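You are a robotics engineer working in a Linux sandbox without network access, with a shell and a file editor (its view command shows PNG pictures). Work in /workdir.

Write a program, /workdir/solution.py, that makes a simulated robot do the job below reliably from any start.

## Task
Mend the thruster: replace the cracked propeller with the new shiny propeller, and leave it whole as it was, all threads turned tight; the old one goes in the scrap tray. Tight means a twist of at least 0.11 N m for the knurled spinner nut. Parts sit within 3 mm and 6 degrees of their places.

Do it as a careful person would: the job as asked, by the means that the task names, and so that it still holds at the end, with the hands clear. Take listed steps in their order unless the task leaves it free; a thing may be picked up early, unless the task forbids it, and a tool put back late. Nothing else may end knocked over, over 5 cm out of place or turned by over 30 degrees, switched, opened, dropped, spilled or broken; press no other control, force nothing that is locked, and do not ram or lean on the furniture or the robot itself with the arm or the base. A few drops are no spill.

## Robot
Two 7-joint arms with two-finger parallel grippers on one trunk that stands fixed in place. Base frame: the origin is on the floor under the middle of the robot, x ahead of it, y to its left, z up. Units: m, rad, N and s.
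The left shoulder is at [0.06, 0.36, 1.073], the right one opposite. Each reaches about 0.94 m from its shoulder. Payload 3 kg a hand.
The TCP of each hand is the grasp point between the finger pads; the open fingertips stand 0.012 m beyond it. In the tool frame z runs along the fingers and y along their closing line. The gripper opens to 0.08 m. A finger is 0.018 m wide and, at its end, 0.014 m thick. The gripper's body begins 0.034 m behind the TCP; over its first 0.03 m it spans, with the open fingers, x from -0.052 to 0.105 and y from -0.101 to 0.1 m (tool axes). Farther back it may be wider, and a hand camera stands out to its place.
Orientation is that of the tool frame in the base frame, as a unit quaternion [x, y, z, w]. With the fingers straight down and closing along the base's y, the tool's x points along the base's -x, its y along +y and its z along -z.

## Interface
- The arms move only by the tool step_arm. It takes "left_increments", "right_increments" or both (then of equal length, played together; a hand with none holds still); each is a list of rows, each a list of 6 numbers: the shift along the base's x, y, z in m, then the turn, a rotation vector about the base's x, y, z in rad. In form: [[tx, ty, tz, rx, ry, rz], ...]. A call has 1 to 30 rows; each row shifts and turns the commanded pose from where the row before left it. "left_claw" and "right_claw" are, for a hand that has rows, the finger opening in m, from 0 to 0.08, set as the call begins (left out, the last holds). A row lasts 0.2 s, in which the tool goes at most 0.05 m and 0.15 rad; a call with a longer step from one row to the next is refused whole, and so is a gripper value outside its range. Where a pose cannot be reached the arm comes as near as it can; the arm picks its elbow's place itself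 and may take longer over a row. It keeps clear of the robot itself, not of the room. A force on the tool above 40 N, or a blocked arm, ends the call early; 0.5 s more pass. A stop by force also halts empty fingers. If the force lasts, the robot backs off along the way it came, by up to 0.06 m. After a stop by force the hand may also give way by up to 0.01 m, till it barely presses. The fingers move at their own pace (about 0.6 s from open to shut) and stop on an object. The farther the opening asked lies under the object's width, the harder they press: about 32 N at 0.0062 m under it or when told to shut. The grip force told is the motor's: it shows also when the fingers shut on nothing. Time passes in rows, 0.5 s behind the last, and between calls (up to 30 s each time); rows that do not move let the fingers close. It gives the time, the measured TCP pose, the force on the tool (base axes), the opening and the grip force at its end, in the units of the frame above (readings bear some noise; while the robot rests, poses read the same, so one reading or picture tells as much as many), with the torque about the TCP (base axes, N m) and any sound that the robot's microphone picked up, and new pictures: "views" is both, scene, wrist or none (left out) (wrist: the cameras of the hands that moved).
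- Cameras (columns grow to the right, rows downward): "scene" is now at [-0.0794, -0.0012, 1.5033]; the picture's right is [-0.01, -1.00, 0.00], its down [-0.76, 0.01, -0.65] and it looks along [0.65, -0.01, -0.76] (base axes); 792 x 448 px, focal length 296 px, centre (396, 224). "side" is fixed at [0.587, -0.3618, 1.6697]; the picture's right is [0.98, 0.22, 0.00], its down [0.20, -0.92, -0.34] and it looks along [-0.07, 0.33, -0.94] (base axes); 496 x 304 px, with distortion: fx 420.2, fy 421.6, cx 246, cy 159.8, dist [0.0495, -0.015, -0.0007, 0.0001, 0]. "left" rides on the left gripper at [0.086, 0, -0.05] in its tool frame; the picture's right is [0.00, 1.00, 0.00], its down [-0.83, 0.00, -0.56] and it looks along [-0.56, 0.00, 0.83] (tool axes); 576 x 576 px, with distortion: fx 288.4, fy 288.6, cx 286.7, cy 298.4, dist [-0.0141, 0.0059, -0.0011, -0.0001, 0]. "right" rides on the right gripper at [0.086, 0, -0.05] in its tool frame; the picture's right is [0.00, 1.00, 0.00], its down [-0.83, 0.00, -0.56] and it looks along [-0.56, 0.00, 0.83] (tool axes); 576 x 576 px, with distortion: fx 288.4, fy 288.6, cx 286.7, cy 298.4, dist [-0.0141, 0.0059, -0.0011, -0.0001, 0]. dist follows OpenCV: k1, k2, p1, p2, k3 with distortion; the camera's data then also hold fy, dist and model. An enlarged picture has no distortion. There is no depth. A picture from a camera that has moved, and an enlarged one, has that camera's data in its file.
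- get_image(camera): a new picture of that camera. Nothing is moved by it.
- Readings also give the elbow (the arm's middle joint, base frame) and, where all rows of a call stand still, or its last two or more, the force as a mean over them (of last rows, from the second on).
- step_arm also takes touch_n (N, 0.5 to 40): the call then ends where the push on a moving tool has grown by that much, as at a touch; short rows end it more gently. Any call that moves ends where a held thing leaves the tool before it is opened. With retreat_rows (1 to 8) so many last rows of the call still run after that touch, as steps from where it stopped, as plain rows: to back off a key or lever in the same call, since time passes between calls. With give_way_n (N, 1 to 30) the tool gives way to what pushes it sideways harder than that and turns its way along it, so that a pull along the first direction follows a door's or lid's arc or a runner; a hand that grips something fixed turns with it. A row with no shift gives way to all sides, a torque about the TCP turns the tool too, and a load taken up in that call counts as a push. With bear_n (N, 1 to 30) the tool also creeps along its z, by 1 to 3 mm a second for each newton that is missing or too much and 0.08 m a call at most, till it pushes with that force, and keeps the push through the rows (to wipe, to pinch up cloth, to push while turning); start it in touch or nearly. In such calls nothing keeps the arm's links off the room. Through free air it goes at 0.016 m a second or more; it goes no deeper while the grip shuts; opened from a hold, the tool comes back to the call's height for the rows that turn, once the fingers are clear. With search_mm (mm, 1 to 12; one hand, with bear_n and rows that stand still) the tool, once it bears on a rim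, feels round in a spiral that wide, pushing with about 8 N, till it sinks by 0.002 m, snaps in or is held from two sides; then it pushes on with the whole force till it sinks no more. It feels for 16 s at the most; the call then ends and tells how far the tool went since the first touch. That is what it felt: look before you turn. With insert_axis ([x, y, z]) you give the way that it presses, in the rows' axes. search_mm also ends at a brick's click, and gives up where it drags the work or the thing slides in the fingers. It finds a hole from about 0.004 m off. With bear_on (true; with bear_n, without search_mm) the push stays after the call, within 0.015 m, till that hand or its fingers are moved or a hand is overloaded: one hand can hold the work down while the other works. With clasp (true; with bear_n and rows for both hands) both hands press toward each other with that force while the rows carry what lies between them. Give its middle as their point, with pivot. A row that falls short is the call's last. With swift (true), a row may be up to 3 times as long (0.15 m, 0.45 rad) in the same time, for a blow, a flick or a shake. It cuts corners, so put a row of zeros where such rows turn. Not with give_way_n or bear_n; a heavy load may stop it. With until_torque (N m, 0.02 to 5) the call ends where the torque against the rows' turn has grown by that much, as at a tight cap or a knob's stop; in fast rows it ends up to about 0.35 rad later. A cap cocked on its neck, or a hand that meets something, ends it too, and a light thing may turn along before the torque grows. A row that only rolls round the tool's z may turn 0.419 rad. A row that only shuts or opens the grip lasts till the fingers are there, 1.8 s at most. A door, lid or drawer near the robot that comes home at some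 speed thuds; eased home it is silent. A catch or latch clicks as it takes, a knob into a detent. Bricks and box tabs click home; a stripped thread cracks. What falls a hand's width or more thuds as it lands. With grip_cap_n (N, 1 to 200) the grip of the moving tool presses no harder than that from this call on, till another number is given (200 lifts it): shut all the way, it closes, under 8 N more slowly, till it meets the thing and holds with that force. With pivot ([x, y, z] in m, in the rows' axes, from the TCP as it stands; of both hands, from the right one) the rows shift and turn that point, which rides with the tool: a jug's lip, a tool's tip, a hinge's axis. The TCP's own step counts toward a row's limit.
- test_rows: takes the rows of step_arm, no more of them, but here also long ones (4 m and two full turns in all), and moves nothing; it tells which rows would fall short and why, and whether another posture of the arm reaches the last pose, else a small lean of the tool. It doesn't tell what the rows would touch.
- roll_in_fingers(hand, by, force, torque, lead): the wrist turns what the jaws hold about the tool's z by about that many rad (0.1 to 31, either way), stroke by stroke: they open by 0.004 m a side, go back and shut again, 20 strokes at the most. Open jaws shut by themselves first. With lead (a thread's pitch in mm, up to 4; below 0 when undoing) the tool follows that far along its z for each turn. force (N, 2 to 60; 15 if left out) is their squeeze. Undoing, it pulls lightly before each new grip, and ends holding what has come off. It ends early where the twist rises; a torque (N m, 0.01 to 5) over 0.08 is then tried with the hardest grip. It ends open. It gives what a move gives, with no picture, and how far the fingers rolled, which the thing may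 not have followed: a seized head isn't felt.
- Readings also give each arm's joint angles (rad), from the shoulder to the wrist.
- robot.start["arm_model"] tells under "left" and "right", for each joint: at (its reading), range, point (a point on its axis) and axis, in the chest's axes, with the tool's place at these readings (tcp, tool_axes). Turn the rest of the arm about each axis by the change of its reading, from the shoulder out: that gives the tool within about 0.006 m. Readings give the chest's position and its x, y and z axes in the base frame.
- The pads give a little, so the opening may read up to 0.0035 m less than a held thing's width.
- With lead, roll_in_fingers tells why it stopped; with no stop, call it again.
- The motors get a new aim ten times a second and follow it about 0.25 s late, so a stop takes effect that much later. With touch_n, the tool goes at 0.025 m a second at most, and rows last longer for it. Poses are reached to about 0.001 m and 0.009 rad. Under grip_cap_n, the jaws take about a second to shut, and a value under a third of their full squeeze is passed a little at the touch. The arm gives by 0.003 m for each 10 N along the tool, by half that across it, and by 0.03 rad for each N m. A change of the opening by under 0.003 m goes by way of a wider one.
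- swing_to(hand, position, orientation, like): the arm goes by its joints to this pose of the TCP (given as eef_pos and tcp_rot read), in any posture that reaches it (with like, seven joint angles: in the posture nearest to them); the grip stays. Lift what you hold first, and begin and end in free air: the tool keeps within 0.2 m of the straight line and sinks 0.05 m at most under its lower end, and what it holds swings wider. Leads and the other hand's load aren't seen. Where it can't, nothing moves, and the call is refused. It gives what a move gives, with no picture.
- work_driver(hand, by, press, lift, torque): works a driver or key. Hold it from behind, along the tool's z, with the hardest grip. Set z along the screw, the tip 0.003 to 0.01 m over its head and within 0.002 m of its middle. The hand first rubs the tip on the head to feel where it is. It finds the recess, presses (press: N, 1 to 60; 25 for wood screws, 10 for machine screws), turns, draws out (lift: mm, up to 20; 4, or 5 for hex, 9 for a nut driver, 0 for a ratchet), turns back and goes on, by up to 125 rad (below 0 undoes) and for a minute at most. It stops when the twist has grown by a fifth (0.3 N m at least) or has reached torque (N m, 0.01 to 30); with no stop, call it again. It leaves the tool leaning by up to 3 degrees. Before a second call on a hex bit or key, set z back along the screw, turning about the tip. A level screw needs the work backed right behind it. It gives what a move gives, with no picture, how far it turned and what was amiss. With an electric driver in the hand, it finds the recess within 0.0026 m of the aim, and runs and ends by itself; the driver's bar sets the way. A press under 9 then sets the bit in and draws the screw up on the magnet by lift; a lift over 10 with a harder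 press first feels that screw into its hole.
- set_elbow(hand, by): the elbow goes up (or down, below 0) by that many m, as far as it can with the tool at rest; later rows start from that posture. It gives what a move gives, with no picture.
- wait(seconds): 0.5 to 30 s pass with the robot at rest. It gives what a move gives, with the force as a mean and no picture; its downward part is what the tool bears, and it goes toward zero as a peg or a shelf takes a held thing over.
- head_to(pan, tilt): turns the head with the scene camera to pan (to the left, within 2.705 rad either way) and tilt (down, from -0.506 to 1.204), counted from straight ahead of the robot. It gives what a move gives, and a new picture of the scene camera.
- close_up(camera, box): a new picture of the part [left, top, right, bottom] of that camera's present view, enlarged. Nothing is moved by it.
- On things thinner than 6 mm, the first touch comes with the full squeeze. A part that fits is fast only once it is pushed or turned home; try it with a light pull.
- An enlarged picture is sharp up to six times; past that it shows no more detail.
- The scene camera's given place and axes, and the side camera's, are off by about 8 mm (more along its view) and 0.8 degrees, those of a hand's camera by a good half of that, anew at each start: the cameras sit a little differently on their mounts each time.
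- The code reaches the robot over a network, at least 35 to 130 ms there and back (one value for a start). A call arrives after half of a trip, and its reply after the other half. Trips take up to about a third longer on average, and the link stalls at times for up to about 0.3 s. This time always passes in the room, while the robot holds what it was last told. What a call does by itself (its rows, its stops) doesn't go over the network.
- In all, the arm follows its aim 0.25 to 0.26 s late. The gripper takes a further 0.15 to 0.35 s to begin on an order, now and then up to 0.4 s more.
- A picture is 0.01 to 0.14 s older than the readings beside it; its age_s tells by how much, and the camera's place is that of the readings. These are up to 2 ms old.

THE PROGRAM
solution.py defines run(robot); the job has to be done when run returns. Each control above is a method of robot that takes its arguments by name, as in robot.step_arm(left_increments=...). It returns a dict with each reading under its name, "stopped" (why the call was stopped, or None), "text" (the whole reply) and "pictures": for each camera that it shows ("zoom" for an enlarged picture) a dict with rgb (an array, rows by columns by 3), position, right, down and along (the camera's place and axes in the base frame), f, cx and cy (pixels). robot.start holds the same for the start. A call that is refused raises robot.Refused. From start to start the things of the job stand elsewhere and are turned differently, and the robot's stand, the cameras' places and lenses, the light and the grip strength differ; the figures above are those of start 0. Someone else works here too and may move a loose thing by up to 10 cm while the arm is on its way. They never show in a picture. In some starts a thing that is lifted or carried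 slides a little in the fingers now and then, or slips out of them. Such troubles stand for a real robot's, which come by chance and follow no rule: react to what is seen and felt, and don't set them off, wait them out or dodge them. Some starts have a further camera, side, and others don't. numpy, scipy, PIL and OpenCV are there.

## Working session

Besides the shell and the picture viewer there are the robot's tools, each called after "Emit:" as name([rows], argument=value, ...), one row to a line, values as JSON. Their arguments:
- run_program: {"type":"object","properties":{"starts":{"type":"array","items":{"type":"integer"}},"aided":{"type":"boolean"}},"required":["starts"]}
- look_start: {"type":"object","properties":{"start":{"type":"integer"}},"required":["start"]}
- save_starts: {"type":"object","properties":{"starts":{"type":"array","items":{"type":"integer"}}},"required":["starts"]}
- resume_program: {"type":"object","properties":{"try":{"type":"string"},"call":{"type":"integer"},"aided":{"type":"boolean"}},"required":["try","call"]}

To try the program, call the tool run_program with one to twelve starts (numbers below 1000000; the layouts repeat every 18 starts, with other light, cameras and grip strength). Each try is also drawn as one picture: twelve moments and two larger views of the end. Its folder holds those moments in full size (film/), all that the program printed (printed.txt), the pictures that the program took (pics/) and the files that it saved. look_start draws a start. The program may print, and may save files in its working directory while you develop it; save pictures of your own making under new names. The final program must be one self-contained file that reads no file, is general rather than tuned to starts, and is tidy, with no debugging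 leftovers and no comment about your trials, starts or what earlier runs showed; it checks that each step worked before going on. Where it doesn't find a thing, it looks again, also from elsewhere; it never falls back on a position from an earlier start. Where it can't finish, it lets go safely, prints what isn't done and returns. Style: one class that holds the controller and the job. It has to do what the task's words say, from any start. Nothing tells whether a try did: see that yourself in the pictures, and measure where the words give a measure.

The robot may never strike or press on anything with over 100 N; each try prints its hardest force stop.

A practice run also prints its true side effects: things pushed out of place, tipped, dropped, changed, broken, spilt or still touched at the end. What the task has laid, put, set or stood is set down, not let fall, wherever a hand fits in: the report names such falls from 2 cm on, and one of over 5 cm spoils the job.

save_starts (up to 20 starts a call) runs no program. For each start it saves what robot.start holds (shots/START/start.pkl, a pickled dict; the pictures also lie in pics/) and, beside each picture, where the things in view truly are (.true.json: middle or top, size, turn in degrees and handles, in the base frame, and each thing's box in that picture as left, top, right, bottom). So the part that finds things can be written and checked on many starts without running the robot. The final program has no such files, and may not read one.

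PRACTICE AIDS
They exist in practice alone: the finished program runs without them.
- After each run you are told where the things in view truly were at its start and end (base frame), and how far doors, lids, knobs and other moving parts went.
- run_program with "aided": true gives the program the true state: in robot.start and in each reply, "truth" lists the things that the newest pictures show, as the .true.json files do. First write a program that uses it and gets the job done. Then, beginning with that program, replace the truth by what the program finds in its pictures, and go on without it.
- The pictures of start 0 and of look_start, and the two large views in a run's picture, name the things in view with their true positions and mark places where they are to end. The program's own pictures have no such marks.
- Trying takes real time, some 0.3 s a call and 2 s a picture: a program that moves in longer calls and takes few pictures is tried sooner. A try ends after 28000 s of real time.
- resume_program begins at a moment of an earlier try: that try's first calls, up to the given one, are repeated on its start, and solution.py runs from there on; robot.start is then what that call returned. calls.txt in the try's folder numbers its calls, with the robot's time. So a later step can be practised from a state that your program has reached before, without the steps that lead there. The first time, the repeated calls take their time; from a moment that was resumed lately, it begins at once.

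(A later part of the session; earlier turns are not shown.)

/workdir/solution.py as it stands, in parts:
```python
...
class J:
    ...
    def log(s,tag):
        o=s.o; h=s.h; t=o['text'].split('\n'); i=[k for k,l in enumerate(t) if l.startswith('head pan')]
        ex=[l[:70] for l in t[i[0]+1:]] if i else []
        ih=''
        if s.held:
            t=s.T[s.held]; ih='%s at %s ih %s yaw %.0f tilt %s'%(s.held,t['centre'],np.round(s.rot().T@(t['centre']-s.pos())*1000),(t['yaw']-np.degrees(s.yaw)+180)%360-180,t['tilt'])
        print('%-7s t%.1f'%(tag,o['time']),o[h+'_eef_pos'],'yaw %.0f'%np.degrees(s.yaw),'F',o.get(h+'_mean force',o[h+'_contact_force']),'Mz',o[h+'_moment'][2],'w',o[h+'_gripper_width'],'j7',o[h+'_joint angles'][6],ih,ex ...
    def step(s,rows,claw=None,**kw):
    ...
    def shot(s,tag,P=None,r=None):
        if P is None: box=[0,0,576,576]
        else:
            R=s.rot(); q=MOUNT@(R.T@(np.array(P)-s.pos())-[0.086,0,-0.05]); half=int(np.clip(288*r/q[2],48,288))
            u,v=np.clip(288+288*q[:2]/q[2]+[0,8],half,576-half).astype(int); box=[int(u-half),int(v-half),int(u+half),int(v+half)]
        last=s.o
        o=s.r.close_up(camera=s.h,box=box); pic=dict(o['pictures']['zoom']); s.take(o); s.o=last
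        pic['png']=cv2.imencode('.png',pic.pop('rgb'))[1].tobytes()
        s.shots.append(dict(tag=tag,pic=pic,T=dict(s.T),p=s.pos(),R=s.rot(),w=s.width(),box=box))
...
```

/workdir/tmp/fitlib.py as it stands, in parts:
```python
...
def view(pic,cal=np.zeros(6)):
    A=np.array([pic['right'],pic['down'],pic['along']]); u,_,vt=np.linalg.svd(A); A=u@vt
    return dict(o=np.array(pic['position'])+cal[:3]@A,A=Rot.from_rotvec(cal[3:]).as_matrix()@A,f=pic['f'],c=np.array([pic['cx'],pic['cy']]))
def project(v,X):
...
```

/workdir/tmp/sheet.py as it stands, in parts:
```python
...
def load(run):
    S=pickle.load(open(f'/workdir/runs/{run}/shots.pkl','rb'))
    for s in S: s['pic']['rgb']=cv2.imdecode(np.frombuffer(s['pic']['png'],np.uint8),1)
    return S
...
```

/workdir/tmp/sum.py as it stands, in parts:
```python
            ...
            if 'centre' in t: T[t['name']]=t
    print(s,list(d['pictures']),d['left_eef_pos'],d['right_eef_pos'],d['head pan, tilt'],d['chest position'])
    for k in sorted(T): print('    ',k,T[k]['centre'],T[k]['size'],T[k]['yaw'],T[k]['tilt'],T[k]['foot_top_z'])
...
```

```bash
cd /workdir; cat > main.py <<'E'
"""Mend the thruster: swap the cracked propeller for the new one and close it up again.

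One arm does the job. Every part is found by fitting its outline to pictures of the hand
camera, which is first calibrated on the guard; heights and the shaft's axis are refined by touch.
A pose is (position of the middle of the part's foot, rotation matrix), in the base frame.
"""
import cv2
import numpy as np
from scipy.ndimage import distance_transform_edt, map_coordinates
from scipy.spatial.transform import Rotation

UP = np.array([0.0, 0.0, 1.0])
FLAT = np.array([1.0, 1.0, 0.0])
TURN = 2 * np.pi

# The robot.
FINGERS_DOWN = np.diag([-1.0, 1.0, -1.0])
FINGERTIP = 0.012           # how far the fingertips stand beyond the TCP
PAD_DEPTH = 0.006           # how far the middle of a grip lies beyond the TCP
WRIST_LENGTH = 0.207
WRIST_REACH = 0.785
WRIST_ROLL = (-3.2, 1.6)    # usable range of the last joint
MOUNT_SPREAD = (0.005, 0.008)

# The parts: height, radius, width and height of the place to grip, and turn between like positions.
HEIGHT = {"guard": 0.085, "nut": 0.022, "old": 0.026, "new": 0.026, "tray": 0.024}
RADIUS = {"guard": 0.042, "nut": 0.012, "old": 0.033, "new": 0.033, "tray": 0.075}
GRIP_WIDTH = {"guard": 0.025, "nut": 0.023, "old": 0.017, "new": 0.017}
GRIP_HEIGHT = {"guard": 0.074, "nut": 0.0075, "old": 0.0215, "new": 0.0215}
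SYMMETRY = {"guard": TURN / 4, "nut": 0.0, "old": TURN / 3, "new": TURN / 3, "tray": TURN / 2}
LABEL = {"guard": "guard", "nut": "nut", "old": "cracked propeller", "new": "new propeller",
         "tray": "scrap tray"}

# Colours as bands of (least hue, greatest hue, least saturation, least value).
VERDIGRIS = (110, 175, 0.22, 0.12)
COLOURS = {
    "guard": [(9, 33, 0.52, 0.07)],
    "nut": [(-20, 9, 0.42, 0.07)],
    "old": [(15, 60, 0.3, 0.04), VERDIGRIS],
    "new": [(30, 65, 0.42, 0.07), (40, 70, 0.15, 0.9)],
    "tray": [(205, 245, 0.45, 0.07)],
}

# The thruster: heights over the table.
SEAT = {"guard": 0.040, "nut": 0.074, "old": 0.048, "new": 0.048}
SHAFT_TIP = 0.083
THREAD_LENGTH = 0.006
THREAD_PITCH = 0.001
TIGHT = 0.16                # twist that has to be felt; the job asks for 0.11 N m
TRAY_FLOOR = 0.004

TRAVEL_HEIGHT = 0.15
SURVEY_HEIGHT = 0.38
MAP_CELL = 0.004
MAP_REACH = 0.42
GOOD_FIT = 0.6


class ThrusterRepair:
    """Controls one arm with its camera and does the repair."""

    def __init__(self, robot):
        self.robot = robot
        self.reading = robot.start
        self.shapes = self.build_shapes()
        self.scene = self.as_view(robot.start["pictures"]["scene"])
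        self.mount = np.zeros(6)        # correction to the hand camera's given place and axes
        self.hand = self.eye = None
        self.aim = self.aim_axes = self.yaw = self.lean = None
        self.table = self.axis = None   # the table's height; the shaft's axis at height 0
        self.cells = self.table_top = None
        self.leaflet = np.empty((0, 3))
        self.poses = {}                 # where each part was last seen or put
        self.first_yaw = {}
        self.held = self.in_hand = None

    # ------------------------------------------------------------------ geometry

    @staticmethod
    def rotation(vector):
        return Rotation.from_rotvec(vector).as_matrix()

    @staticmethod
    def attitude(yaw, lean=0.0):
        """Axes of a tool that points down; its camera looks, and it leans, toward yaw."""
        return Rotation.from_euler("ZY", [yaw, -lean]).as_matrix() @ FINGERS_DOWN

    @staticmethod
    def heading(vector):
        return np.arctan2(vector[1], vector[0])

    @staticmethod
    def wrap(angle, period=TURN):
        return (angle + period / 2) % period - period / 2

    @staticmethod
    def tilt(pose):
        return np.arccos(np.clip(pose[1][2, 2], -1, 1))

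    @staticmethod
    def apart(first, second):
        return np.linalg.norm((first - second) * FLAT, axis=-1)

    @staticmethod
    def lathe(profile, angles=np.arange(40) * TURN / 40):
        """Points of a (radius, height) profile in mm, turned about z."""
        return np.array([[r * np.cos(a), r * np.sin(a), z] for r, z in profile for a in angles]) / 1000

    def build_shapes(self):
        """Each part as a list of convex pieces."""
        wall = [(41.1, 0), (41.8, 19), (40.8, 31.2), (36.3, 31.2), (36.7, 0)]
        guard = [self.lathe(wall, (a, a + TURN / 32)) for a in np.arange(32) * TURN / 32]
        guard += [self.lathe([(11, 60.8), (11, 81.4)]), self.lathe([(12.9, 81.4), (12.9, 84), (11.9, 85)])]
        ball = self.lathe([(2.1 * np.cos(a), 2.1 * np.sin(a)) for a in (-1.1, -0.55, 0, 0.55, 1.1)],
                          np.arange(8) * TURN / 8)
        for angle in np.arange(4) * TURN / 4:
            strut = self.lathe([(36.3, 29), (36.3, 48.9), (24, 61.8), (11, 63.5)], [angle])
            guard += [np.vstack([a + ball, b + ball]) for a, b in zip(strut, strut[1:])]

        nut = [self.lathe([(12.3, 0), (12.3, 10.1), (11.1, 12.7), (8.1, 17.5), (4.7, 20.1), (2, 22)])]

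        x, y, z = self.lathe([(1, -0.7), (1, 0.7)], np.arange(20) * TURN / 20).T
        blade = np.c_[0.0198 + 12.5 * x, 10 * y * (1 + 200 * x), z]
        blade = blade @ self.rotation([0.51, 0, 0]).T + 0.0075 * UP
        propeller = [self.lathe([(8.6, 0), (8.6, 26)])]
        propeller += [blade @ self.rotation(UP * k * TURN / 3).T for k in range(3)]

        ring = self.lathe([(1000, 0)], np.arange(80) * TURN / 80)
        square = ring / np.linalg.norm(ring, 14, axis=1)[:, None]
        tray = [np.vstack([square * [0.0575, 0.0525, 0] + UP * height for height in (0, HEIGHT["tray"])])]
        return {"guard": guard, "nut": nut, "old": propeller, "new": propeller, "tray": tray}

    def points(self, name, pose):
        return np.vstack(self.shapes[name]) @ pose[1].T + pose[0]

    def middle(self, name, pose):
        return pose[0] + pose[1][:, 2] * HEIGHT[name] / 2

    def upright(self, place, height, yaw=0.0):
        """Pose of a part that stands at this height over the table."""
        return place * FLAT + UP * (self.table + height), self.rotation(UP * yaw)

    def on_thruster(self, name, pose):
        return self.apart(pose[0], self.axis) < 0.004 and pose[0][2] > self.table + SEAT[name] - 0.005

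    # ------------------------------------------------------------------ arm

    def read(self, key):
        return np.array(self.reading[f"{self.hand}_{key}"])

    def tool(self):
        return self.read("eef_pos"), Rotation.from_quat(self.read("tcp_rot")).as_matrix()

    def shoulder(self, hand=None):
        joint = self.robot.start["arm_model"][hand or self.hand]["point"][0]
        return self.reading["chest position"] + np.array(joint) @ np.array(self.reading["chest axes"])

    def use(self, hand):
        """Make this the hand that moves and looks."""
        self.hand = hand
        picture = self.as_view(self.robot.start["pictures"][hand])
        axes = Rotation.from_quat(self.robot.start[f"{hand}_tcp_rot"]).as_matrix()
        offset = (picture["origin"] - self.robot.start[f"{hand}_eef_pos"]) @ axes
        self.eye = dict(picture, origin=offset, axes=picture["axes"] @ axes)
        self.take_pose_as_aim(0.0)

    def take_pose_as_aim(self, near_yaw):
        self.aim, self.aim_axes = self.tool()
        closing = self.aim_axes[:, 1]
        self.yaw = near_yaw + self.wrap(self.heading(closing) - TURN / 4 - near_yaw)
        self.lean = np.arctan2(-self.aim_axes[2, 0], -self.aim_axes[2, 2])

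    def yaw_range(self, place):
        """The yaws that the wrist can take over this place."""
        sense = 1 if self.hand == "left" else -1
        return sorted(self.heading(place - self.shoulder()) + sense * roll for roll in WRIST_ROLL)

    def in_reach(self, position, axes):
        return self.apart(position - WRIST_LENGTH * axes[:, 2], self.shoulder()) < WRIST_REACH

    def step(self, rows, opening=None, **options):
        options[f"{self.hand}_increments"] = np.asarray(rows, float).tolist()
        if opening is not None:
            options[f"{self.hand}_claw"] = float(opening)
        self.reading = self.robot.step_arm(**options)
        return self.reading["stopped"]

    def move(self, position=None, yaw=None, lean=None, pace=0.04, turn=0.14, **options):
        """Go in a straight line; tells why the move ended early, or None."""
        position = self.aim if position is None else position
        yaw = self.yaw if yaw is None else yaw
        lean = self.lean if lean is None else lean
        shift, swing = position - self.aim, np.array([yaw - self.yaw, lean - self.lean])
        count = int(max(np.linalg.norm(shift) / pace, abs(swing).sum() / turn)) + 1
        path = [self.aim_axes] + [self.attitude(*([self.yaw, self.lean] + swing * k / count))
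                                  for k in range(1, count + 1)]
        rows = [np.r_[shift / count, Rotation.from_matrix(b @ a.T).as_rotvec()] for a, b in zip(path, path[1:])]
        for first in range(0, count, 30):
            stopped = self.step(rows[first:first + 30], **options)
            if stopped:
                break
        reached, axes = self.tool()
        if not stopped and (np.linalg.norm(reached - position) > 0.006
                            or Rotation.from_matrix(axes @ path[-1].T).magnitude() > 0.05):
            stopped = "fell short"
        if stopped:
            self.take_pose_as_aim((self.yaw + yaw) / 2)
        else:
            self.aim, self.aim_axes, self.yaw, self.lean = position, path[-1], yaw, lean
        if self.held and self.read("gripper_width") < GRIP_WIDTH[self.held] / 2:
            name, self.held = self.held, None
            self.pause(2.0)
            self.poses[name] = self.upright(self.aim, 0.0)
            raise RuntimeError(f"the {LABEL[name]} slipped out of the fingers")
        return stopped

    def go(self, *target, **options):
        """A move through free air, which has to arrive."""
        stopped = self.move(*target, **options)
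        if stopped == "fell short":
            stopped = self.move(*target, **options)
        if stopped:
            raise RuntimeError(f"the arm did not arrive: {stopped}")

    def settle(self):
        """Work off what the arm is still short of its aim."""
        for _ in range(4):
            position, axes = self.tool()
            shift, twist = self.aim - position, Rotation.from_matrix(self.aim_axes @ axes.T).as_rotvec()
            if np.linalg.norm(shift * [1, 1, 0.7]) < 0.0005 and np.linalg.norm(twist) < 0.012:
                break
            self.step([0.7 * np.r_[shift, twist]])

    def pause(self, seconds):
        self.reading = self.robot.wait(seconds=seconds)

    def set_fingers(self, opening):
        self.step([np.zeros(6)], opening)

    def grasp(self, name):
        self.set_fingers(0.0)
        if not -0.005 < self.read("gripper_width") - GRIP_WIDTH[name] < 0.004:
            self.release(name)
            raise RuntimeError(f"the fingers missed the {LABEL[name]}")
        self.held = name

    def release(self, name):
        self.held = None
        self.set_fingers(GRIP_WIDTH[name] + 0.015)

    def back_off(self, distance=0.035):
        self.move(self.aim - distance * self.aim_axes[:, 2], pace=0.02)

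    # ------------------------------------------------------------------ keeping clear

    def obstacles(self, *without):
        """Points on everything that stands on the table."""
        stand = self.lathe([(70, 6), (47, 20), (47, 40), (3, 60), (3, 1000 * SHAFT_TIP)])
        parts = [self.points(name, pose)[::2] for name, pose in self.poses.items()
                 if name not in without and name != self.held]
        return np.vstack([self.leaflet, stand + self.axis + UP * self.table] + parts)

    def room(self, position, axes, opening, obstacles):
        """Distance from the hand in this pose, and its way out along its z, to the nearest obstacle."""
        half = opening / 2
        boxes = np.array([[[-0.010, -half - 0.015, -0.012], [0.010, half + 0.015, FINGERTIP]],
                          [[-0.012, -half - 0.040, -0.034], [0.012, half + 0.040, -0.012]],
                          [[-0.052, -0.101, -0.250], [0.105, 0.101, -0.034]]])
        local = ((obstacles - position) @ axes)[:, None]
        outside = np.maximum(np.maximum(boxes[:, 0] - local, local - boxes[:, 1]), 0)
        lowest = position[2] + (boxes[2] * axes[2]).min(axis=0).sum()
        return min(np.linalg.norm(outside, axis=2).min(), lowest - self.table)

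    def best_hand_pose(self, options, name):
        """The cheapest of (cost, position, yaw, lean) that the arm reaches with room to spare."""
        obstacles, best = self.obstacles(name), None
        for cost, position, yaw, lean in sorted(options, key=lambda option: option[0]):
            if best and cost > best[0]:
                break
            axes, (low, high) = self.attitude(yaw, lean), self.yaw_range(position)
            if low <= yaw <= high and self.in_reach(position, axes):
                room = self.room(position, axes, GRIP_WIDTH[name] + 0.02, obstacles)
                cost += 40 * max(0.0, 0.014 - room) + 0.03 * abs(yaw - self.yaw)
                if room > 0.003 and (not best or cost < best[0]):
                    best = cost, position, yaw, lean
        if not best:
            raise RuntimeError(f"there is no room for the hand at the {LABEL[name]}")
        return best[1:]

    def travel(self, place, yaw=None, lean=0.0, height=TRAVEL_HEIGHT, opening=None):
        """Rise, cross above everything and come down to this height over the table."""
        yaw = np.clip(self.yaw if yaw is None else yaw, *self.yaw_range(place))
        obstacles, level = self.obstacles(), self.table + height
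        while level < self.table + SURVEY_HEIGHT and any(
                self.room((self.aim + (place - self.aim) * k) * FLAT + UP * level,
                          self.attitude(self.yaw + (yaw - self.yaw) * k, self.lean + (lean - self.lean) * k),
                          0.06, obstacles) < 0.008 for k in np.linspace(0.1, 1, 10)):
            level += 0.02
        if self.aim[2] < level - 0.004:
            self.go(self.aim * FLAT + UP * level, pace=0.02)
        self.go(place * FLAT + UP * max(level, self.aim[2]), yaw, lean, opening=opening)
        end = place * FLAT + UP * (self.table + height)
        if self.aim[2] > end[2] + 0.004 and self.room(end, self.aim_axes, 0.06, obstacles) > 0.008:
            self.go(end)

    def free_spot(self, name):
        """A clear place on the table, near the thruster, where the hand can come at this part."""
        free = self.table_top & ~self.under_leaflet()
        spare = distance_transform_edt(free) * MAP_CELL - RADIUS[name] - 0.04
        spare = np.minimum(spare, WRIST_REACH - 0.06 - self.apart(self.cells, self.shoulder()))
        from_axis = self.apart(self.cells, self.axis)
        spare = np.minimum(spare, from_axis - 0.135)
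        for other, pose in self.poses.items():
            if other != name:
                needed = 0.13 if {name, other} & {"guard", "tray"} else 0.085
                spare = np.minimum(spare, self.apart(self.cells, pose[0]) - needed)
        cost = np.where(free, from_axis - 8 * np.minimum(spare, 0), np.inf)
        return self.cells.reshape(-1, 3)[cost.argmin()]

    def under_leaflet(self):
        covered = np.zeros(self.cells.shape[:2], np.uint8)
        if len(self.leaflet):
            corners = np.round((self.leaflet - self.cells[0, 0])[:, 1::-1] / MAP_CELL).astype(np.int32)
            cv2.fillConvexPoly(covered, cv2.convexHull(corners), 1)
        return covered > 0

    # ------------------------------------------------------------------ pictures

    @staticmethod
    def as_view(picture, on_hand=False):
        axes = Rotation.from_matrix([picture["right"], picture["down"], picture["along"]]).as_matrix()
        return {"rgb": np.asarray(picture["rgb"]), "origin": np.array(picture["position"]), "axes": axes,
                "f": picture["f"], "centre": np.array([picture["cx"], picture["cy"]]),
                "on_hand": on_hand, "masks": {}}

    def camera(self, view, mount=None):
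        """True place and axes of the camera that took this view."""
        if not view["on_hand"]:
            return view["origin"], view["axes"]
        mount = self.mount if mount is None else mount
        return view["origin"] + mount[:3] @ view["axes"], self.rotation(mount[3:]) @ view["axes"]

    def project(self, view, points, mount=None):
        origin, axes = self.camera(view, mount)
        local = (points - origin) @ axes.T
        return view["f"] * local[..., :2] / np.maximum(local[..., 2:], 0.005) + view["centre"]

    def rays(self, view, pixels):
        origin, axes = self.camera(view)
        directions = np.c_[(pixels - view["centre"]) / view["f"], np.ones(len(pixels))] @ axes
        return origin, directions / np.linalg.norm(directions, axis=1)[:, None]

    def pixel_size(self, view, point):
        return np.linalg.norm(point - view["origin"]) / view["f"]

    def look(self, target=None, radius=None, scene=False):
        """A picture without distortion: all that the camera sees, or so much round the target."""
        wide = self.scene
        if not scene:
            position, axes = self.tool()
            wide = dict(self.eye, origin=position + axes @ self.eye["origin"], axes=self.eye["axes"] @ axes.T)
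        size = np.array(wide["rgb"].shape[1::-1])
        box = np.r_[0, 0, size]
        if target is not None:
            half = np.clip(1.15 * radius / self.pixel_size(wide, target), 40, size.min() / 2)
            middle = np.clip(self.project(wide, target), half, size - half)
            box = np.r_[middle - half, middle + half].astype(int)
        reply = self.robot.close_up(camera="scene" if scene else self.hand, box=box.tolist())
        return self.as_view(reply["pictures"]["zoom"], on_hand=not scene)

    def look_at(self, name, pose, margin=0.012):
        return self.look(self.middle(name, pose), np.hypot(RADIUS[name], HEIGHT[name] / 2) + margin)

    @staticmethod
    def colour_mask(view, bands):
        """How much each pixel has one of these colours, from 0 to 1."""
        key = tuple(bands)
        if key not in view["masks"]:
            smooth = cv2.GaussianBlur(view["rgb"].astype(np.float32) / 255, (0, 0), 0.7)
            hue, saturation, value = cv2.split(cv2.cvtColor(smooth, cv2.COLOR_RGB2HSV))
            hue = (hue + 60) % 360 - 60
            mask = np.any([(hue > low) & (hue < high) & (saturation > pure) & (value > bright)
                           for low, high, pure, bright in bands], axis=0)
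            view["masks"][key] = cv2.GaussianBlur(mask.astype(np.float32), (0, 0), 0.9)
        return view["masks"][key]

    @staticmethod
    def sample(image, pixels, outside=0.0):
        return map_coordinates(image, [pixels[..., 1], pixels[..., 0]], order=1, cval=outside)

    def outline(self, name, view, pose, mount=None):
        """Points of the part (in its own frame) on its outline in this view, and their outward normals."""
        filled = np.zeros(view["rgb"].shape[:2], np.float32)
        spacing = max(2.0, RADIUS[name] / 20 / self.pixel_size(view, pose[0]))
        points, normals = [], []
        for piece in self.shapes[name]:
            pixels = np.clip(self.project(view, piece @ pose[1].T + pose[0], mount), -3000, 3000)
            start = cv2.convexHull(pixels.astype(np.float32), returnPoints=False)[:, 0]
            cv2.fillConvexPoly(filled, np.round(pixels[start] * 16).astype(np.int32), 1.0, shift=4)
            end = np.roll(start, -1)
            sides = pixels[end] - pixels[start]
            lengths = np.hypot(*sides.T) + 1e-9
            run = np.r_[0, np.cumsum(lengths)]
            marks = np.arange(spacing / 2, run[-1], spacing)
            side = np.searchsorted(run, marks) - 1
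            share = ((marks - run[side]) / lengths[side])[:, None]
            points.append(piece[start[side]] * (1 - share) + piece[end[side]] * share)
            normals.append(sides[side, ::-1] * [1, -1] / lengths[side, None])
        points, normals = np.vstack(points), np.vstack(normals)
        beyond = self.project(view, points @ pose[1].T + pose[0], mount) + 2.5 * normals
        bare = self.sample(filled, beyond, outside=1.0) < 0.2
        return points[bare], normals[bare]

    def edge_pairs(self, name, view, pose, reach, mount=None):
        """Outline points, their normals and the nearest edges of the part's colour, and the share paired."""
        points, normals = self.outline(name, view, pose, mount)
        pixels = self.project(view, points @ pose[1].T + pose[0], mount)
        span = np.clip(reach / self.pixel_size(view, pose[0]), 2, 150)
        steps = np.linspace(-span, span, 2 * int(min(span, 40)) + 1)
        level = self.sample(self.colour_mask(view, COLOURS[name]),
                            pixels[:, None] + normals[:, None] * steps[:, None], outside=np.nan) - 0.5
        leaving = (level[:, :-1] > 0) & (level[:, 1:] <= 0)
        row = np.flatnonzero(leaving.any(axis=1))
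        at = np.where(leaving[row], abs(steps[:-1] + steps[1:]), np.inf).argmin(axis=1)
        offset = steps[at] + (steps[1] - steps[0]) * level[row, at] / (level[row, at] - level[row, at + 1])
        edges = pixels[row] + normals[row] * offset[:, None]
        return points[row], normals[row], edges, span, len(row) / max(len(points), 30)

    def fit(self, name, views, pose, spread, reach=0.008, calibrate=False):
        """Move a pose till its outlines lie on the edges in the views.

        spread says how far it may be off sideways, in height, in tilt and in yaw. Gives the share
        of the outlines that lies on edges, and the pose.
        """
        sideways, height, tilt, yaw = spread
        scale = np.r_[sideways, sideways, height, tilt, tilt, yaw * bool(SYMMETRY[name]),
                      np.repeat(MOUNT_SPREAD, 3) * calibrate, 0.7]

        def unpack(values):
            change = values * scale
            axes = self.rotation(change[3:6]) @ pose[1]
            position = self.middle(name, pose) + change[:3] - axes[:, 2] * HEIGHT[name] / 2
            return (position, axes), self.mount + change[6:12], change[12]

        def misfit(values, pairs):
            (position, axes), mount, blur = unpack(values)
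            return np.concatenate([
                ((self.project(view, points @ axes.T + position, mount) - edges) * normals).sum(axis=1) + blur
                for view, (points, normals, edges, _, _) in zip(views, pairs)])

        values, free = np.zeros(13), np.eye(13)[scale > 0]
        for distance in np.geomspace(reach, 0.001, 9):
            current, mount, _ = unpack(values)
            pairs = [self.edge_pairs(name, view, current, distance, mount) for view in views]
            error = misfit(values, pairs)
            if len(error) < 10:
                return 0.0, pose
            slopes = np.array([(misfit(values + 1e-4 * unit, pairs) - error) / 1e-4 for unit in free])
            spans = np.concatenate([np.full(len(pair[0]), pair[3]) for pair in pairs])
            weighted = slopes * 40 * len(views) / len(error) / (1 + (3 * error / spans) ** 2)
            values -= np.linalg.solve(weighted @ slopes.T + np.eye(len(free)), weighted @ error + free @ values) @ free
        found, self.mount, _ = unpack(values)
        return np.mean([self.edge_pairs(name, view, found, 0.0007)[4] for view in views]), found

    def fit_upright(self, name, views, position, height_spread, tilt_spread=0.0):
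        """The best fit of a standing part at any yaw."""
        yaws = np.arange(0, SYMMETRY[name] or 0.1, TURN / 12)
        return max((self.fit(name, views, (position, self.rotation(UP * yaw)),
                             (0.02, height_spread, tilt_spread, 0.4), reach=0.6 * RADIUS[name]) for yaw in yaws),
                   key=lambda result: result[0])

    def fit_tipped(self, name, views, middle):
        """The best fit of a part that lies any way round."""
        trials = []
        for tilt in np.radians([45, 90, 135, 180]):
            for heading in np.arange(8 if tilt < 3 else 1) * TURN / 8:
                for roll in np.arange(0, SYMMETRY[name] or 0.1, TURN / 8):
                    axes = Rotation.from_euler("ZYZ", [heading, tilt, roll]).as_matrix()
                    start = middle - axes[:, 2] * HEIGHT[name] / 2, axes
                    trials.append(self.fit(name, views, start, (0.02, 0.02, 0.5, 0.5), reach=0.6 * RADIUS[name]))
        return max(trials, key=lambda result: result[0])

    def sightings(self, name, views, heights):
        """Places at these heights over the table where all views show the part's colour, likeliest first."""
        layers = []
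        for height in heights:
            plans = [self.sample(self.colour_mask(view, COLOURS[name]),
                                 self.project(view, self.cells + UP * (self.table + height))) for view in views]
            layers.append(cv2.GaussianBlur(np.min(plans, axis=0), (0, 0), 0.6 * RADIUS[name] / MAP_CELL))
        density = np.max(layers, axis=0) * ~self.under_leaflet()
        if self.table_top is not None:
            around = cv2.convexHull(cv2.findNonZero(self.table_top.astype(np.uint8)))
            density *= cv2.fillConvexPoly(np.zeros_like(density), around, 1.0)
        peaks = (density == cv2.dilate(density, np.ones((7, 7)))) & (density > 0.1)
        places = self.cells[peaks] + UP * (self.table + np.array(heights)[np.argmax(layers, axis=0)[peaks], None])
        return places[np.argsort(-density[peaks])[:6]]

    def sight_upright(self, name, views, foot):
        """The best fit among all sightings of a part that stands this high over the table."""
        places = self.sightings(name, views, [foot + HEIGHT[name] / 3])
        return max((self.fit_upright(name, views, self.upright(place, foot)[0], 0.012) for place in places),
                   key=lambda result: result[0], default=(0.0, None))

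    # ------------------------------------------------------------------ finding the work

    def centre_map(self, place):
        steps = np.arange(-MAP_REACH, MAP_REACH, MAP_CELL)
        self.cells = np.stack(np.meshgrid(steps, steps, [0.0], indexing="ij"), axis=-1)[:, :, 0] + place * FLAT

    def spot_work(self):
        """Find the tray in the head camera, the table's height from its size, and the parts round it."""
        mask = (self.colour_mask(self.scene, COLOURS["tray"]) > 0.5).astype(np.uint8)
        _, _, stats, centres = cv2.connectedComponentsWithStats(mask)
        for blob in 1 + np.argsort(-stats[1:, cv2.CC_STAT_AREA])[:3]:
            origin, (direction,) = self.rays(self.scene, centres[[blob]])
            slant = abs(direction[2]) / (direction @ self.scene["axes"][2]) ** 3
            place = origin + direction * self.scene["f"] * np.sqrt(0.014 * slant / stats[blob, cv2.CC_STAT_AREA])
            view = self.look(place, 0.12, scene=True)
            score, tray = self.fit_upright("tray", [view], place - UP * HEIGHT["tray"] / 2, 0.1)
            if score < GOOD_FIT:
                continue
            self.table = tray[0][2]
            self.centre_map(tray[0])
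            score, guard = self.sight_upright("guard", [self.look(tray[0], 0.3, scene=True)], SEAT["guard"])
            if score < GOOD_FIT - 0.2:
                continue
            self.axis, self.poses = guard[0] * FLAT, {"tray": tray, "guard": guard}
            self.centre_map(self.axis)
            score, new = self.sight_upright("new", [self.look(guard[0], 0.3, scene=True)], 0.0)
            if score > GOOD_FIT - 0.2:
                self.poses["new"] = new
            return True
        return False

    def park(self, hand):
        """Bring an arm in, high and out of the way."""
        self.use(hand)
        place = self.shoulder() * [1, 0.85, 1] + [0.27, 0, 0.18]
        self.move(place, 0.0, 0.0)

    def choose_arm(self):
        if not self.spot_work():
            self.park("left")
            self.park("right")
            for pan in (0.0, 0.7, -0.7, 1.4, -1.4):
                self.scene = self.as_view(self.robot.head_to(pan=pan, tilt=0.85)["pictures"]["scene"])
                if self.spot_work():
                    break
            else:
                raise RuntimeError("the thruster and the tray are not to be seen")
        places = np.array([pose[0] for pose in self.poses.values()])
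        near, far = sorted(("left", "right"), key=lambda hand: (self.apart(places, self.shoulder(hand)) ** 4).sum())
        self.park(far)
        self.use(near)

    def overview(self, aside=0.0):
        """Two wide pictures of the work from high up, a little apart."""
        yaw = self.heading(self.axis - self.shoulder()) + aside
        views = []
        for shift in (-0.06, 0.06):
            place = self.axis + self.rotation(UP * yaw) @ [-0.11, shift, 0]
            self.travel(place, yaw, height=SURVEY_HEIGHT, opening=0.08)
            self.pause(0.5)
            views.append(self.look())
        return views

    def map_leaflet(self, views):
        """The leaflet is the plane that most of the detail above the table lies on."""
        sift = cv2.SIFT_create(contrastThreshold=0.02)
        (keys_a, marks_a), (keys_b, marks_b) = (
            sift.detectAndCompute(cv2.cvtColor(view["rgb"], cv2.COLOR_RGB2GRAY), None) for view in views)
        matches = cv2.BFMatcher(cv2.NORM_L2, crossCheck=True).match(marks_a, marks_b)
        origin_a, rays_a = self.rays(views[0], np.array([keys_a[match.queryIdx].pt for match in matches]))
        origin_b, rays_b = self.rays(views[1], np.array([keys_b[match.trainIdx].pt for match in matches]))
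        across = np.cross(rays_a, rays_b)
        size = np.linalg.norm(across, axis=1) + 1e-9
        depth = (np.cross(origin_b - origin_a, rays_b) * across).sum(axis=1) / size ** 2
        points = origin_a + rays_a * depth[:, None]
        points = points[(abs(across @ (origin_b - origin_a)) / size < 0.003)
                        & (abs(points[:, 2] - self.table - 0.18) < 0.16)
                        & (abs(self.apart(points, self.axis) - 0.23) < 0.17)]
        if len(points) < 15:
            return
        trios = points[np.random.default_rng(0).integers(len(points), size=(3, 400))]
        normals = np.cross(trios[1] - trios[0], trios[2] - trios[0])
        near = abs(((points[:, None] - trios[0]) * normals).sum(axis=2)) < 0.005 * np.linalg.norm(normals, axis=1)
        points = points[near[:, near.sum(axis=0).argmax()]]
        if len(points) < 15:
            return
        centre = points.mean(axis=0)
        normal = np.linalg.svd(points - centre, full_matrices=False)[2][2]
        along = np.cross(UP, normal) / np.linalg.norm(normal[:2])
        rise = np.cross(normal, along)
        offsets = (points - centre) @ along
        self.leaflet = np.array([centre + along * offset + rise * (height - centre[2]) / rise[2]
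                                 for offset in np.arange(offsets.min() - 0.04, offsets.max() + 0.045, 0.012)
                                 for height in np.arange(self.table, points[:, 2].max() + 0.04, 0.01)])

    def map_table(self, views):
        """Mark the cells that have the colour that prevails round the thruster."""
        ring = (abs(self.apart(self.cells, self.axis) - 0.11) < 0.03) & ~self.under_leaflet()
        top = np.zeros(ring.shape, bool)
        for view in views:
            pixels = self.project(view, self.cells + UP * self.table)
            red, green, blue = (np.log(4 + self.sample(channel, pixels))
                                for channel in cv2.split(cv2.GaussianBlur(view["rgb"].astype(np.float32), (0, 0), 1.2)))
            colour = np.stack([(red - green) / 0.08, (blue - green) / 0.08, green / 0.7], axis=-1)
            top |= np.linalg.norm(colour - np.median(colour[ring], axis=0), axis=-1) < 1
        _, labels = cv2.connectedComponents(cv2.morphologyEx(top.astype(np.uint8), cv2.MORPH_OPEN, np.ones((3, 3))))
        self.table_top = labels == np.bincount(labels[ring & top]).argmax()

    def feel_knob(self, force):
        """Height of the guard's knob, touched with shut fingers."""
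        top = self.axis + UP * (self.table + SEAT["guard"] + HEIGHT["guard"] + FINGERTIP)
        self.travel(self.axis, opening=0.0)
        self.set_fingers(0.0)
        if not self.move(top - UP * 0.012, pace=0.003, touch_n=force):
            raise RuntimeError("the guard's knob is not where it was seen")
        height = self.tool()[0][2] - FINGERTIP
        self.back_off(0.02)
        return height

    def survey(self):
        """Find the thruster and all round it, and calibrate the hand camera on the guard."""
        self.choose_arm()
        for aside in (0.0, 0.7, -0.7):
            far = self.overview(aside)
            score, guard = self.sight_upright("guard", far, SEAT["guard"])
            if score > GOOD_FIT - 0.15:
                break
        else:
            raise RuntimeError("the hand camera does not find the guard")
        self.poses = {"guard": guard}
        self.axis, self.table = guard[0] * FLAT, guard[0][2] - SEAT["guard"]
        self.map_leaflet(far)

        near = []
        low, high = self.yaw_range(self.axis)
        for yaw in sorted(np.linspace(low + 0.1, high - 0.1, 4), reverse=self.yaw > (low + high) / 2):
            self.travel(self.axis, yaw, height=TRAVEL_HEIGHT + 0.015)
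            self.pause(0.5)
            near.append(self.look_at("guard", guard, 0.01))
        for reach in (0.02, 0.005):
            score, guard = self.fit("guard", far + near, guard, (0.01, 0.01, 0, 0.2), reach, calibrate=True)
        if score < GOOD_FIT:
            raise RuntimeError("the pictures of the guard do not agree")
        self.poses["guard"], self.axis, self.table = guard, guard[0] * FLAT, guard[0][2] - SEAT["guard"]

        self.table = self.feel_knob(3) - HEIGHT["guard"] - SEAT["guard"]
        guard = self.axis + UP * (self.table + SEAT["guard"]), guard[1]
        _, guard = self.fit("guard", far + near, guard, (0.005, 0, 0, 0.1), calibrate=True)
        self.poses["guard"], self.axis = guard, guard[0] * FLAT
        self.first_yaw["guard"] = self.heading(guard[1][:, 0])
        for name in ("old", "nut"):
            self.poses[name] = self.upright(self.axis, SEAT[name])
        self.map_table(far)
        for name in ("tray", "new"):
            score, pose = self.sight_upright(name, far, 0.0)
            if score > GOOD_FIT:
                self.poses[name] = pose
            else:
                self.find(name)

    def inspect(self, name, middle, thorough):
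        """Look at one place from two sides; the pose of the part there, or None."""
        place = middle * FLAT
        outward = place - self.shoulder() * FLAT
        place = place - outward * max(0.0, 1 - (WRIST_REACH - 0.02) / np.linalg.norm(outward))
        low, high = self.yaw_range(place)
        first = np.clip(self.yaw, low, high) if self.apart(place, middle) < 0.01 else self.heading(outward) - 0.6
        views = []
        for yaw in (first, first + (1.2 if first < (low + high) / 2 else -1.2)):
            self.travel(place, yaw, opening=0.08)
            self.pause(0.5)
            views.append(self.look(middle, np.hypot(RADIUS[name], HEIGHT[name] / 2) + 0.02))
        score, pose = self.fit_upright(name, views, middle - UP * HEIGHT[name] / 2, 0.01, 0.15)
        if score < 0.85 and thorough and name != "tray":
            score, pose = max((score, pose), self.fit_tipped(name, views, middle), key=lambda result: result[0])
        if score < (GOOD_FIT if thorough else GOOD_FIT + 0.1):
            return None
        if name in ("old", "new"):
            blades = np.array([piece.mean(axis=0) + 0.7 * (piece - piece.mean(axis=0))
                               for piece in self.shapes[name][1:]]) @ pose[1].T + pose[0]
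            marks = np.mean([self.sample(self.colour_mask(view, [VERDIGRIS]), self.project(view, blades))
                             for view in views])
            if (marks > 0.02) != (name == "old"):
                return None
        return pose

    def find(self, name):
        """The pose of a loose part: where it was last, else wherever a search shows it."""
        pose = name in self.poses and self.inspect(name, self.middle(name, self.poses[name]), False)
        for aside in (0.0, 0.9, -0.9, 0.0):
            if pose:
                break
            places = self.sightings(name, self.overview(aside), np.arange(0.01, 0.1, 0.01))
            if name in self.poses:
                places = sorted(places, key=lambda place: self.apart(place, self.poses[name][0]) > 0.15)
            for place in places[:3]:
                pose = pose or self.inspect(name, place, True)
        if not pose:
            raise RuntimeError(f"the {LABEL[name]} is nowhere to be seen")
        self.poses[name] = pose
        return pose

    # ------------------------------------------------------------------ handling parts

    def grip_pose(self, name, pose, axes):
        """Where the TCP goes to grip a part with these tool axes, the fingertips off the table."""
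        position = pose[0] + pose[1][:, 2] * GRIP_HEIGHT[name] - PAD_DEPTH * axes[:, 2]
        tips = position[2] + FINGERTIP * axes[2, 2] - 0.009 * abs(axes[2, 0])
        return position + axes[:, 2] * max(0.0, self.table + 0.0015 - tips) / axes[2, 2]

    def plan_grip(self, name, pose):
        """Position, yaw and lean of the hand that grips the part most nearly along its axis."""
        axis = pose[1][:, 2]
        yaws = np.arange(-TURN, TURN, TURN / 36)
        if self.tilt(pose) > 0.15:
            yaws = self.heading(axis) + np.arange(-3, 4) * TURN / 2
        options = []
        for yaw in yaws:
            for lean in np.radians(np.arange(-50, 51, 5)):
                axes = self.attitude(yaw, lean)
                askew = np.arccos(np.clip(-axes[:, 2] @ axis, -1, 1))
                options.append((10 * askew, self.grip_pose(name, pose, axes), yaw, lean))
        return self.best_hand_pose(options, name)

    def approach(self, name, pose):
        """Bring the open fingers round the part; False if it is no longer where it was seen."""
        position, yaw, lean = self.plan_grip(name, pose)
        axes = self.attitude(yaw, lean)
        above = position - 0.03 * axes[:, 2]
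        self.travel(above, yaw, lean, max(TRAVEL_HEIGHT, above[2] - self.table), GRIP_WIDTH[name] + 0.02)
        self.go(above, pace=0.025, touch_n=None)
        for depth in (0.0, None):
            self.pause(1.0)
            if not self.on_thruster(name, pose):
                score, seen = self.fit(name, [self.look_at(name, pose)], pose, (0.005, 0.0003, 0.005, 0.1), 0.005)
                if score < GOOD_FIT - 0.1 or self.apart(seen[0], pose[0]) > 0.004:
                    return False
                self.poses[name] = pose = seen
                position = self.grip_pose(name, pose, axes)
            if depth is not None and self.move(position, pace=0.006, touch_n=6) \
                    and np.linalg.norm(self.aim - position) > 0.003:
                raise RuntimeError(f"the fingers met something beside the {LABEL[name]}")
        self.move(position, yaw, lean)
        self.settle()
        return True

    def pick(self, name, pose):
        """Grip a part and note how it sits in the hand."""
        for _ in range(4):
            if self.approach(name, pose):
                break
            self.back_off()
            self.pause(2.0)
            pose = self.find(name)
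        else:
            raise RuntimeError(f"the {LABEL[name]} does not stay put")
        self.grasp(name)
        self.note_grip(self.poses[name])

    def note_grip(self, pose):
        position, axes = self.tool()
        self.in_hand = (pose[0] - position) @ axes, axes.T @ pose[1]

    def held_pose(self):
        position, axes = self.tool()
        return position + axes @ self.in_hand[0], axes @ self.in_hand[1]

    def check_grip(self):
        """Look how the held part sits now, since it may have slid."""
        self.pause(0.5)
        pose = self.held_pose()
        score, seen = self.fit(self.held, [self.look_at(self.held, pose)], pose, (0.0007, 0.004, 0.03, 0.1))
        if score > GOOD_FIT - 0.2:
            self.note_grip(seen)
        return self.held_pose()

    def hang(self):
        """How far the held part reaches under the TCP."""
        return self.tool()[0][2] - self.points(self.held, self.held_pose())[:, 2].min()

    def plan_placing(self, place, height, yaw=None):
        """Hand pose that stands the held part there as upright as it can, turned to yaw if one is given."""
        name, (offset, held_axes) = self.held, self.in_hand
        yaws = np.arange(-TURN, TURN, TURN / 36)
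        if yaw is not None:
            yaws = yaw - self.heading(FINGERS_DOWN @ held_axes[:, 0]) + SYMMETRY[name] * np.arange(-6, 7)
        level = np.arctan2(held_axes[0, 2], -held_axes[2, 2])
        level = self.wrap(level) if abs(level) > 0.04 else 0.0
        options = []
        for lean in [np.clip(level, -0.9, 0.9), *np.radians(np.arange(-50, 51, 5))]:
            axes = self.attitude(0.0, lean)
            depth = self.points(name, (axes @ offset, axes @ held_axes))[:, 2].min()
            for hand_yaw in yaws:
                position = place * FLAT - self.attitude(hand_yaw, lean) @ offset * FLAT
                options.append((10 * abs(lean - level), position + UP * (self.table + height - depth), hand_yaw, lean))
        return self.best_hand_pose(options, name)

    def carry(self, place, height, yaw=None):
        """Take the held part over everything to above this place; gives the hand pose that sets it there."""
        position, hand_yaw, lean = self.plan_placing(place, height, yaw)
        obstacles = self.obstacles()
        way = np.linspace(self.aim, position, 12)[:, None]
        below = obstacles[self.apart(obstacles, way).min(axis=0) < RADIUS[self.held] + 0.012]
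        top = below[:, 2].max(initial=self.table) - self.table
        self.travel(position, hand_yaw, lean, top + self.hang() + 0.014)
        self.check_grip()
        return self.plan_placing(place, height, yaw)

    def set_down(self, place, height=0.0):
        """Carry the held part there, lower it till it touches and let go."""
        name = self.held
        position, yaw, lean = self.carry(place, height)
        self.go(position * FLAT + UP * self.aim[2], yaw, lean)
        self.go(position + UP * min(0.018, self.aim[2] - position[2]), pace=0.02)
        touched = self.move(position - UP * 0.006, pace=0.004, touch_n=3)
        if not touched or abs(self.aim[2] - position[2]) > 0.003:
            lowest = self.points(name, self.check_grip())[:, 2].min()
            if lowest > self.table + height + 0.005:
                raise RuntimeError(f"the {LABEL[name]} did not come down on its place")
        self.poses[name] = self.held_pose()
        self.release(name)
        self.back_off()

    def fetch(self, name):
        """Take a part in hand along its axis; one that has tipped or is hard to get at is first stood elsewhere."""
        for _ in range(4):
            pose = self.poses[name]
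            self.pick(name, pose if self.on_thruster(name, pose) else self.find(name))
            if self.in_hand[1][2, 2] < -np.cos(0.08):
                return
            self.set_down(self.free_spot(name))
        raise RuntimeError(f"the {LABEL[name]} cannot be stood upright")

    def hold_over_shaft(self, name, height, yaw=None):
        """Hold the part straight above the shaft; gives the TCP's position with the part at this height."""
        position, hand_yaw, lean = self.carry(self.axis, height, yaw)
        if abs(lean) > 0.12 or abs(self.in_hand[1][1, 2]) > 0.06:
            raise RuntimeError(f"the {LABEL[name]} has tilted in the fingers")
        self.go(position * FLAT + UP * self.aim[2], hand_yaw, lean)
        self.settle()
        return position

    def thread_on(self, name, height, yaw=None):
        """Lower the held part over the shaft's tip till it rests at this height."""
        for attempt in range(3):
            position = self.hold_over_shaft(name, height, yaw)
            over_tip = position + UP * (SHAFT_TIP - height)
            self.go(over_tip + UP * 0.004, pace=0.01)
            self.settle()
            self.move(position - UP * 0.004, pace=0.003, touch_n=5)
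            if attempt and self.aim[2] > position[2] + 0.0018:
                self.step([np.zeros(6)] * 3, bear_n=8, search_mm=4)
                self.take_pose_as_aim(self.yaw)
            pose = self.check_grip()
            if pose[0][2] < self.table + height + 0.0018:
                return
            self.go(over_tip + UP * 0.01, pace=0.01)
        raise RuntimeError(f"the {LABEL[name]} does not go onto the shaft")

    # ------------------------------------------------------------------ the nut

    def regrip_nut(self, yaw, height):
        """Take a fresh grip on the nut, whose foot is so high over the table, and feel where the axis is."""
        self.release("nut")
        self.poses["nut"] = self.upright(self.axis, height)
        self.move(self.grip_pose("nut", self.poses["nut"], FINGERS_DOWN), yaw, 0.0, turn=0.4)
        self.settle()
        self.grasp("nut")
        position, axes = self.tool()
        closing = axes[:, 1] * FLAT
        self.axis = self.axis + 0.6 * closing * ((position + PAD_DEPTH * axes[:, 2] - self.axis) @ closing)

    def turn_nut(self, yaw, turn=0.3, **options):
        """Turn the gripped nut, following its thread; gives the stop and the height that it gained."""
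        start = self.yaw
        stopped = self.move(self.aim + UP * THREAD_PITCH * (yaw - start) / TURN, yaw, turn=turn, **options)
        return stopped, THREAD_PITCH * (self.yaw - start) / TURN

    def unscrew_nut(self):
        """Undo the nut stroke by stroke, till a light pull lifts it."""
        low, high = self.yaw_range(self.axis)
        height = max(SEAT["nut"], self.poses["nut"][0][2] - self.table)
        self.travel(self.axis, opening=GRIP_WIDTH["nut"] + 0.015)
        for stroke in range(16):
            self.regrip_nut(low + 0.1 * (stroke % 2), height)
            _, gained = self.turn_nut(high)
            height = min(height + gained, SEAT["nut"] + THREAD_LENGTH)
            if height > SEAT["nut"] + THREAD_LENGTH / 2:
                self.note_grip(self.upright(self.axis, height))
                rest = self.aim
                if not self.move(rest + UP * 0.005, pace=0.0025, touch_n=5):
                    return
                self.move(rest)
        raise RuntimeError("the nut does not come off")

    def screw_nut(self, height):
        """Run the nut down from this height over the table and tighten it."""
        low, high = self.yaw_range(self.axis)
        for _ in range(14):
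            stopped, gained = self.turn_nut(low, until_torque=0.1)
            height = max(height + gained, SEAT["nut"])
            if stopped:
                height = self.nut_height(height)
                if height < SEAT["nut"] + 0.0012 and self.tighten_nut(high):
                    return
            self.regrip_nut(high, height)
        raise RuntimeError("the nut does not run down its thread")

    def nut_height(self, expected):
        self.release("nut")
        self.pause(0.5)
        pose = self.upright(self.axis, expected)
        score, seen = self.fit("nut", [self.look_at("nut", pose)], pose, (0.0002, 0.004, 0, 0))
        if score < GOOD_FIT - 0.1:
            raise RuntimeError("the nut is not on the shaft")
        return seen[0][2] - self.table

    def tighten_nut(self, yaw):
        """Turn slowly till the twist is there, twice, so that a jolt is not taken for it."""
        for _ in range(2):
            self.regrip_nut(yaw, SEAT["nut"])
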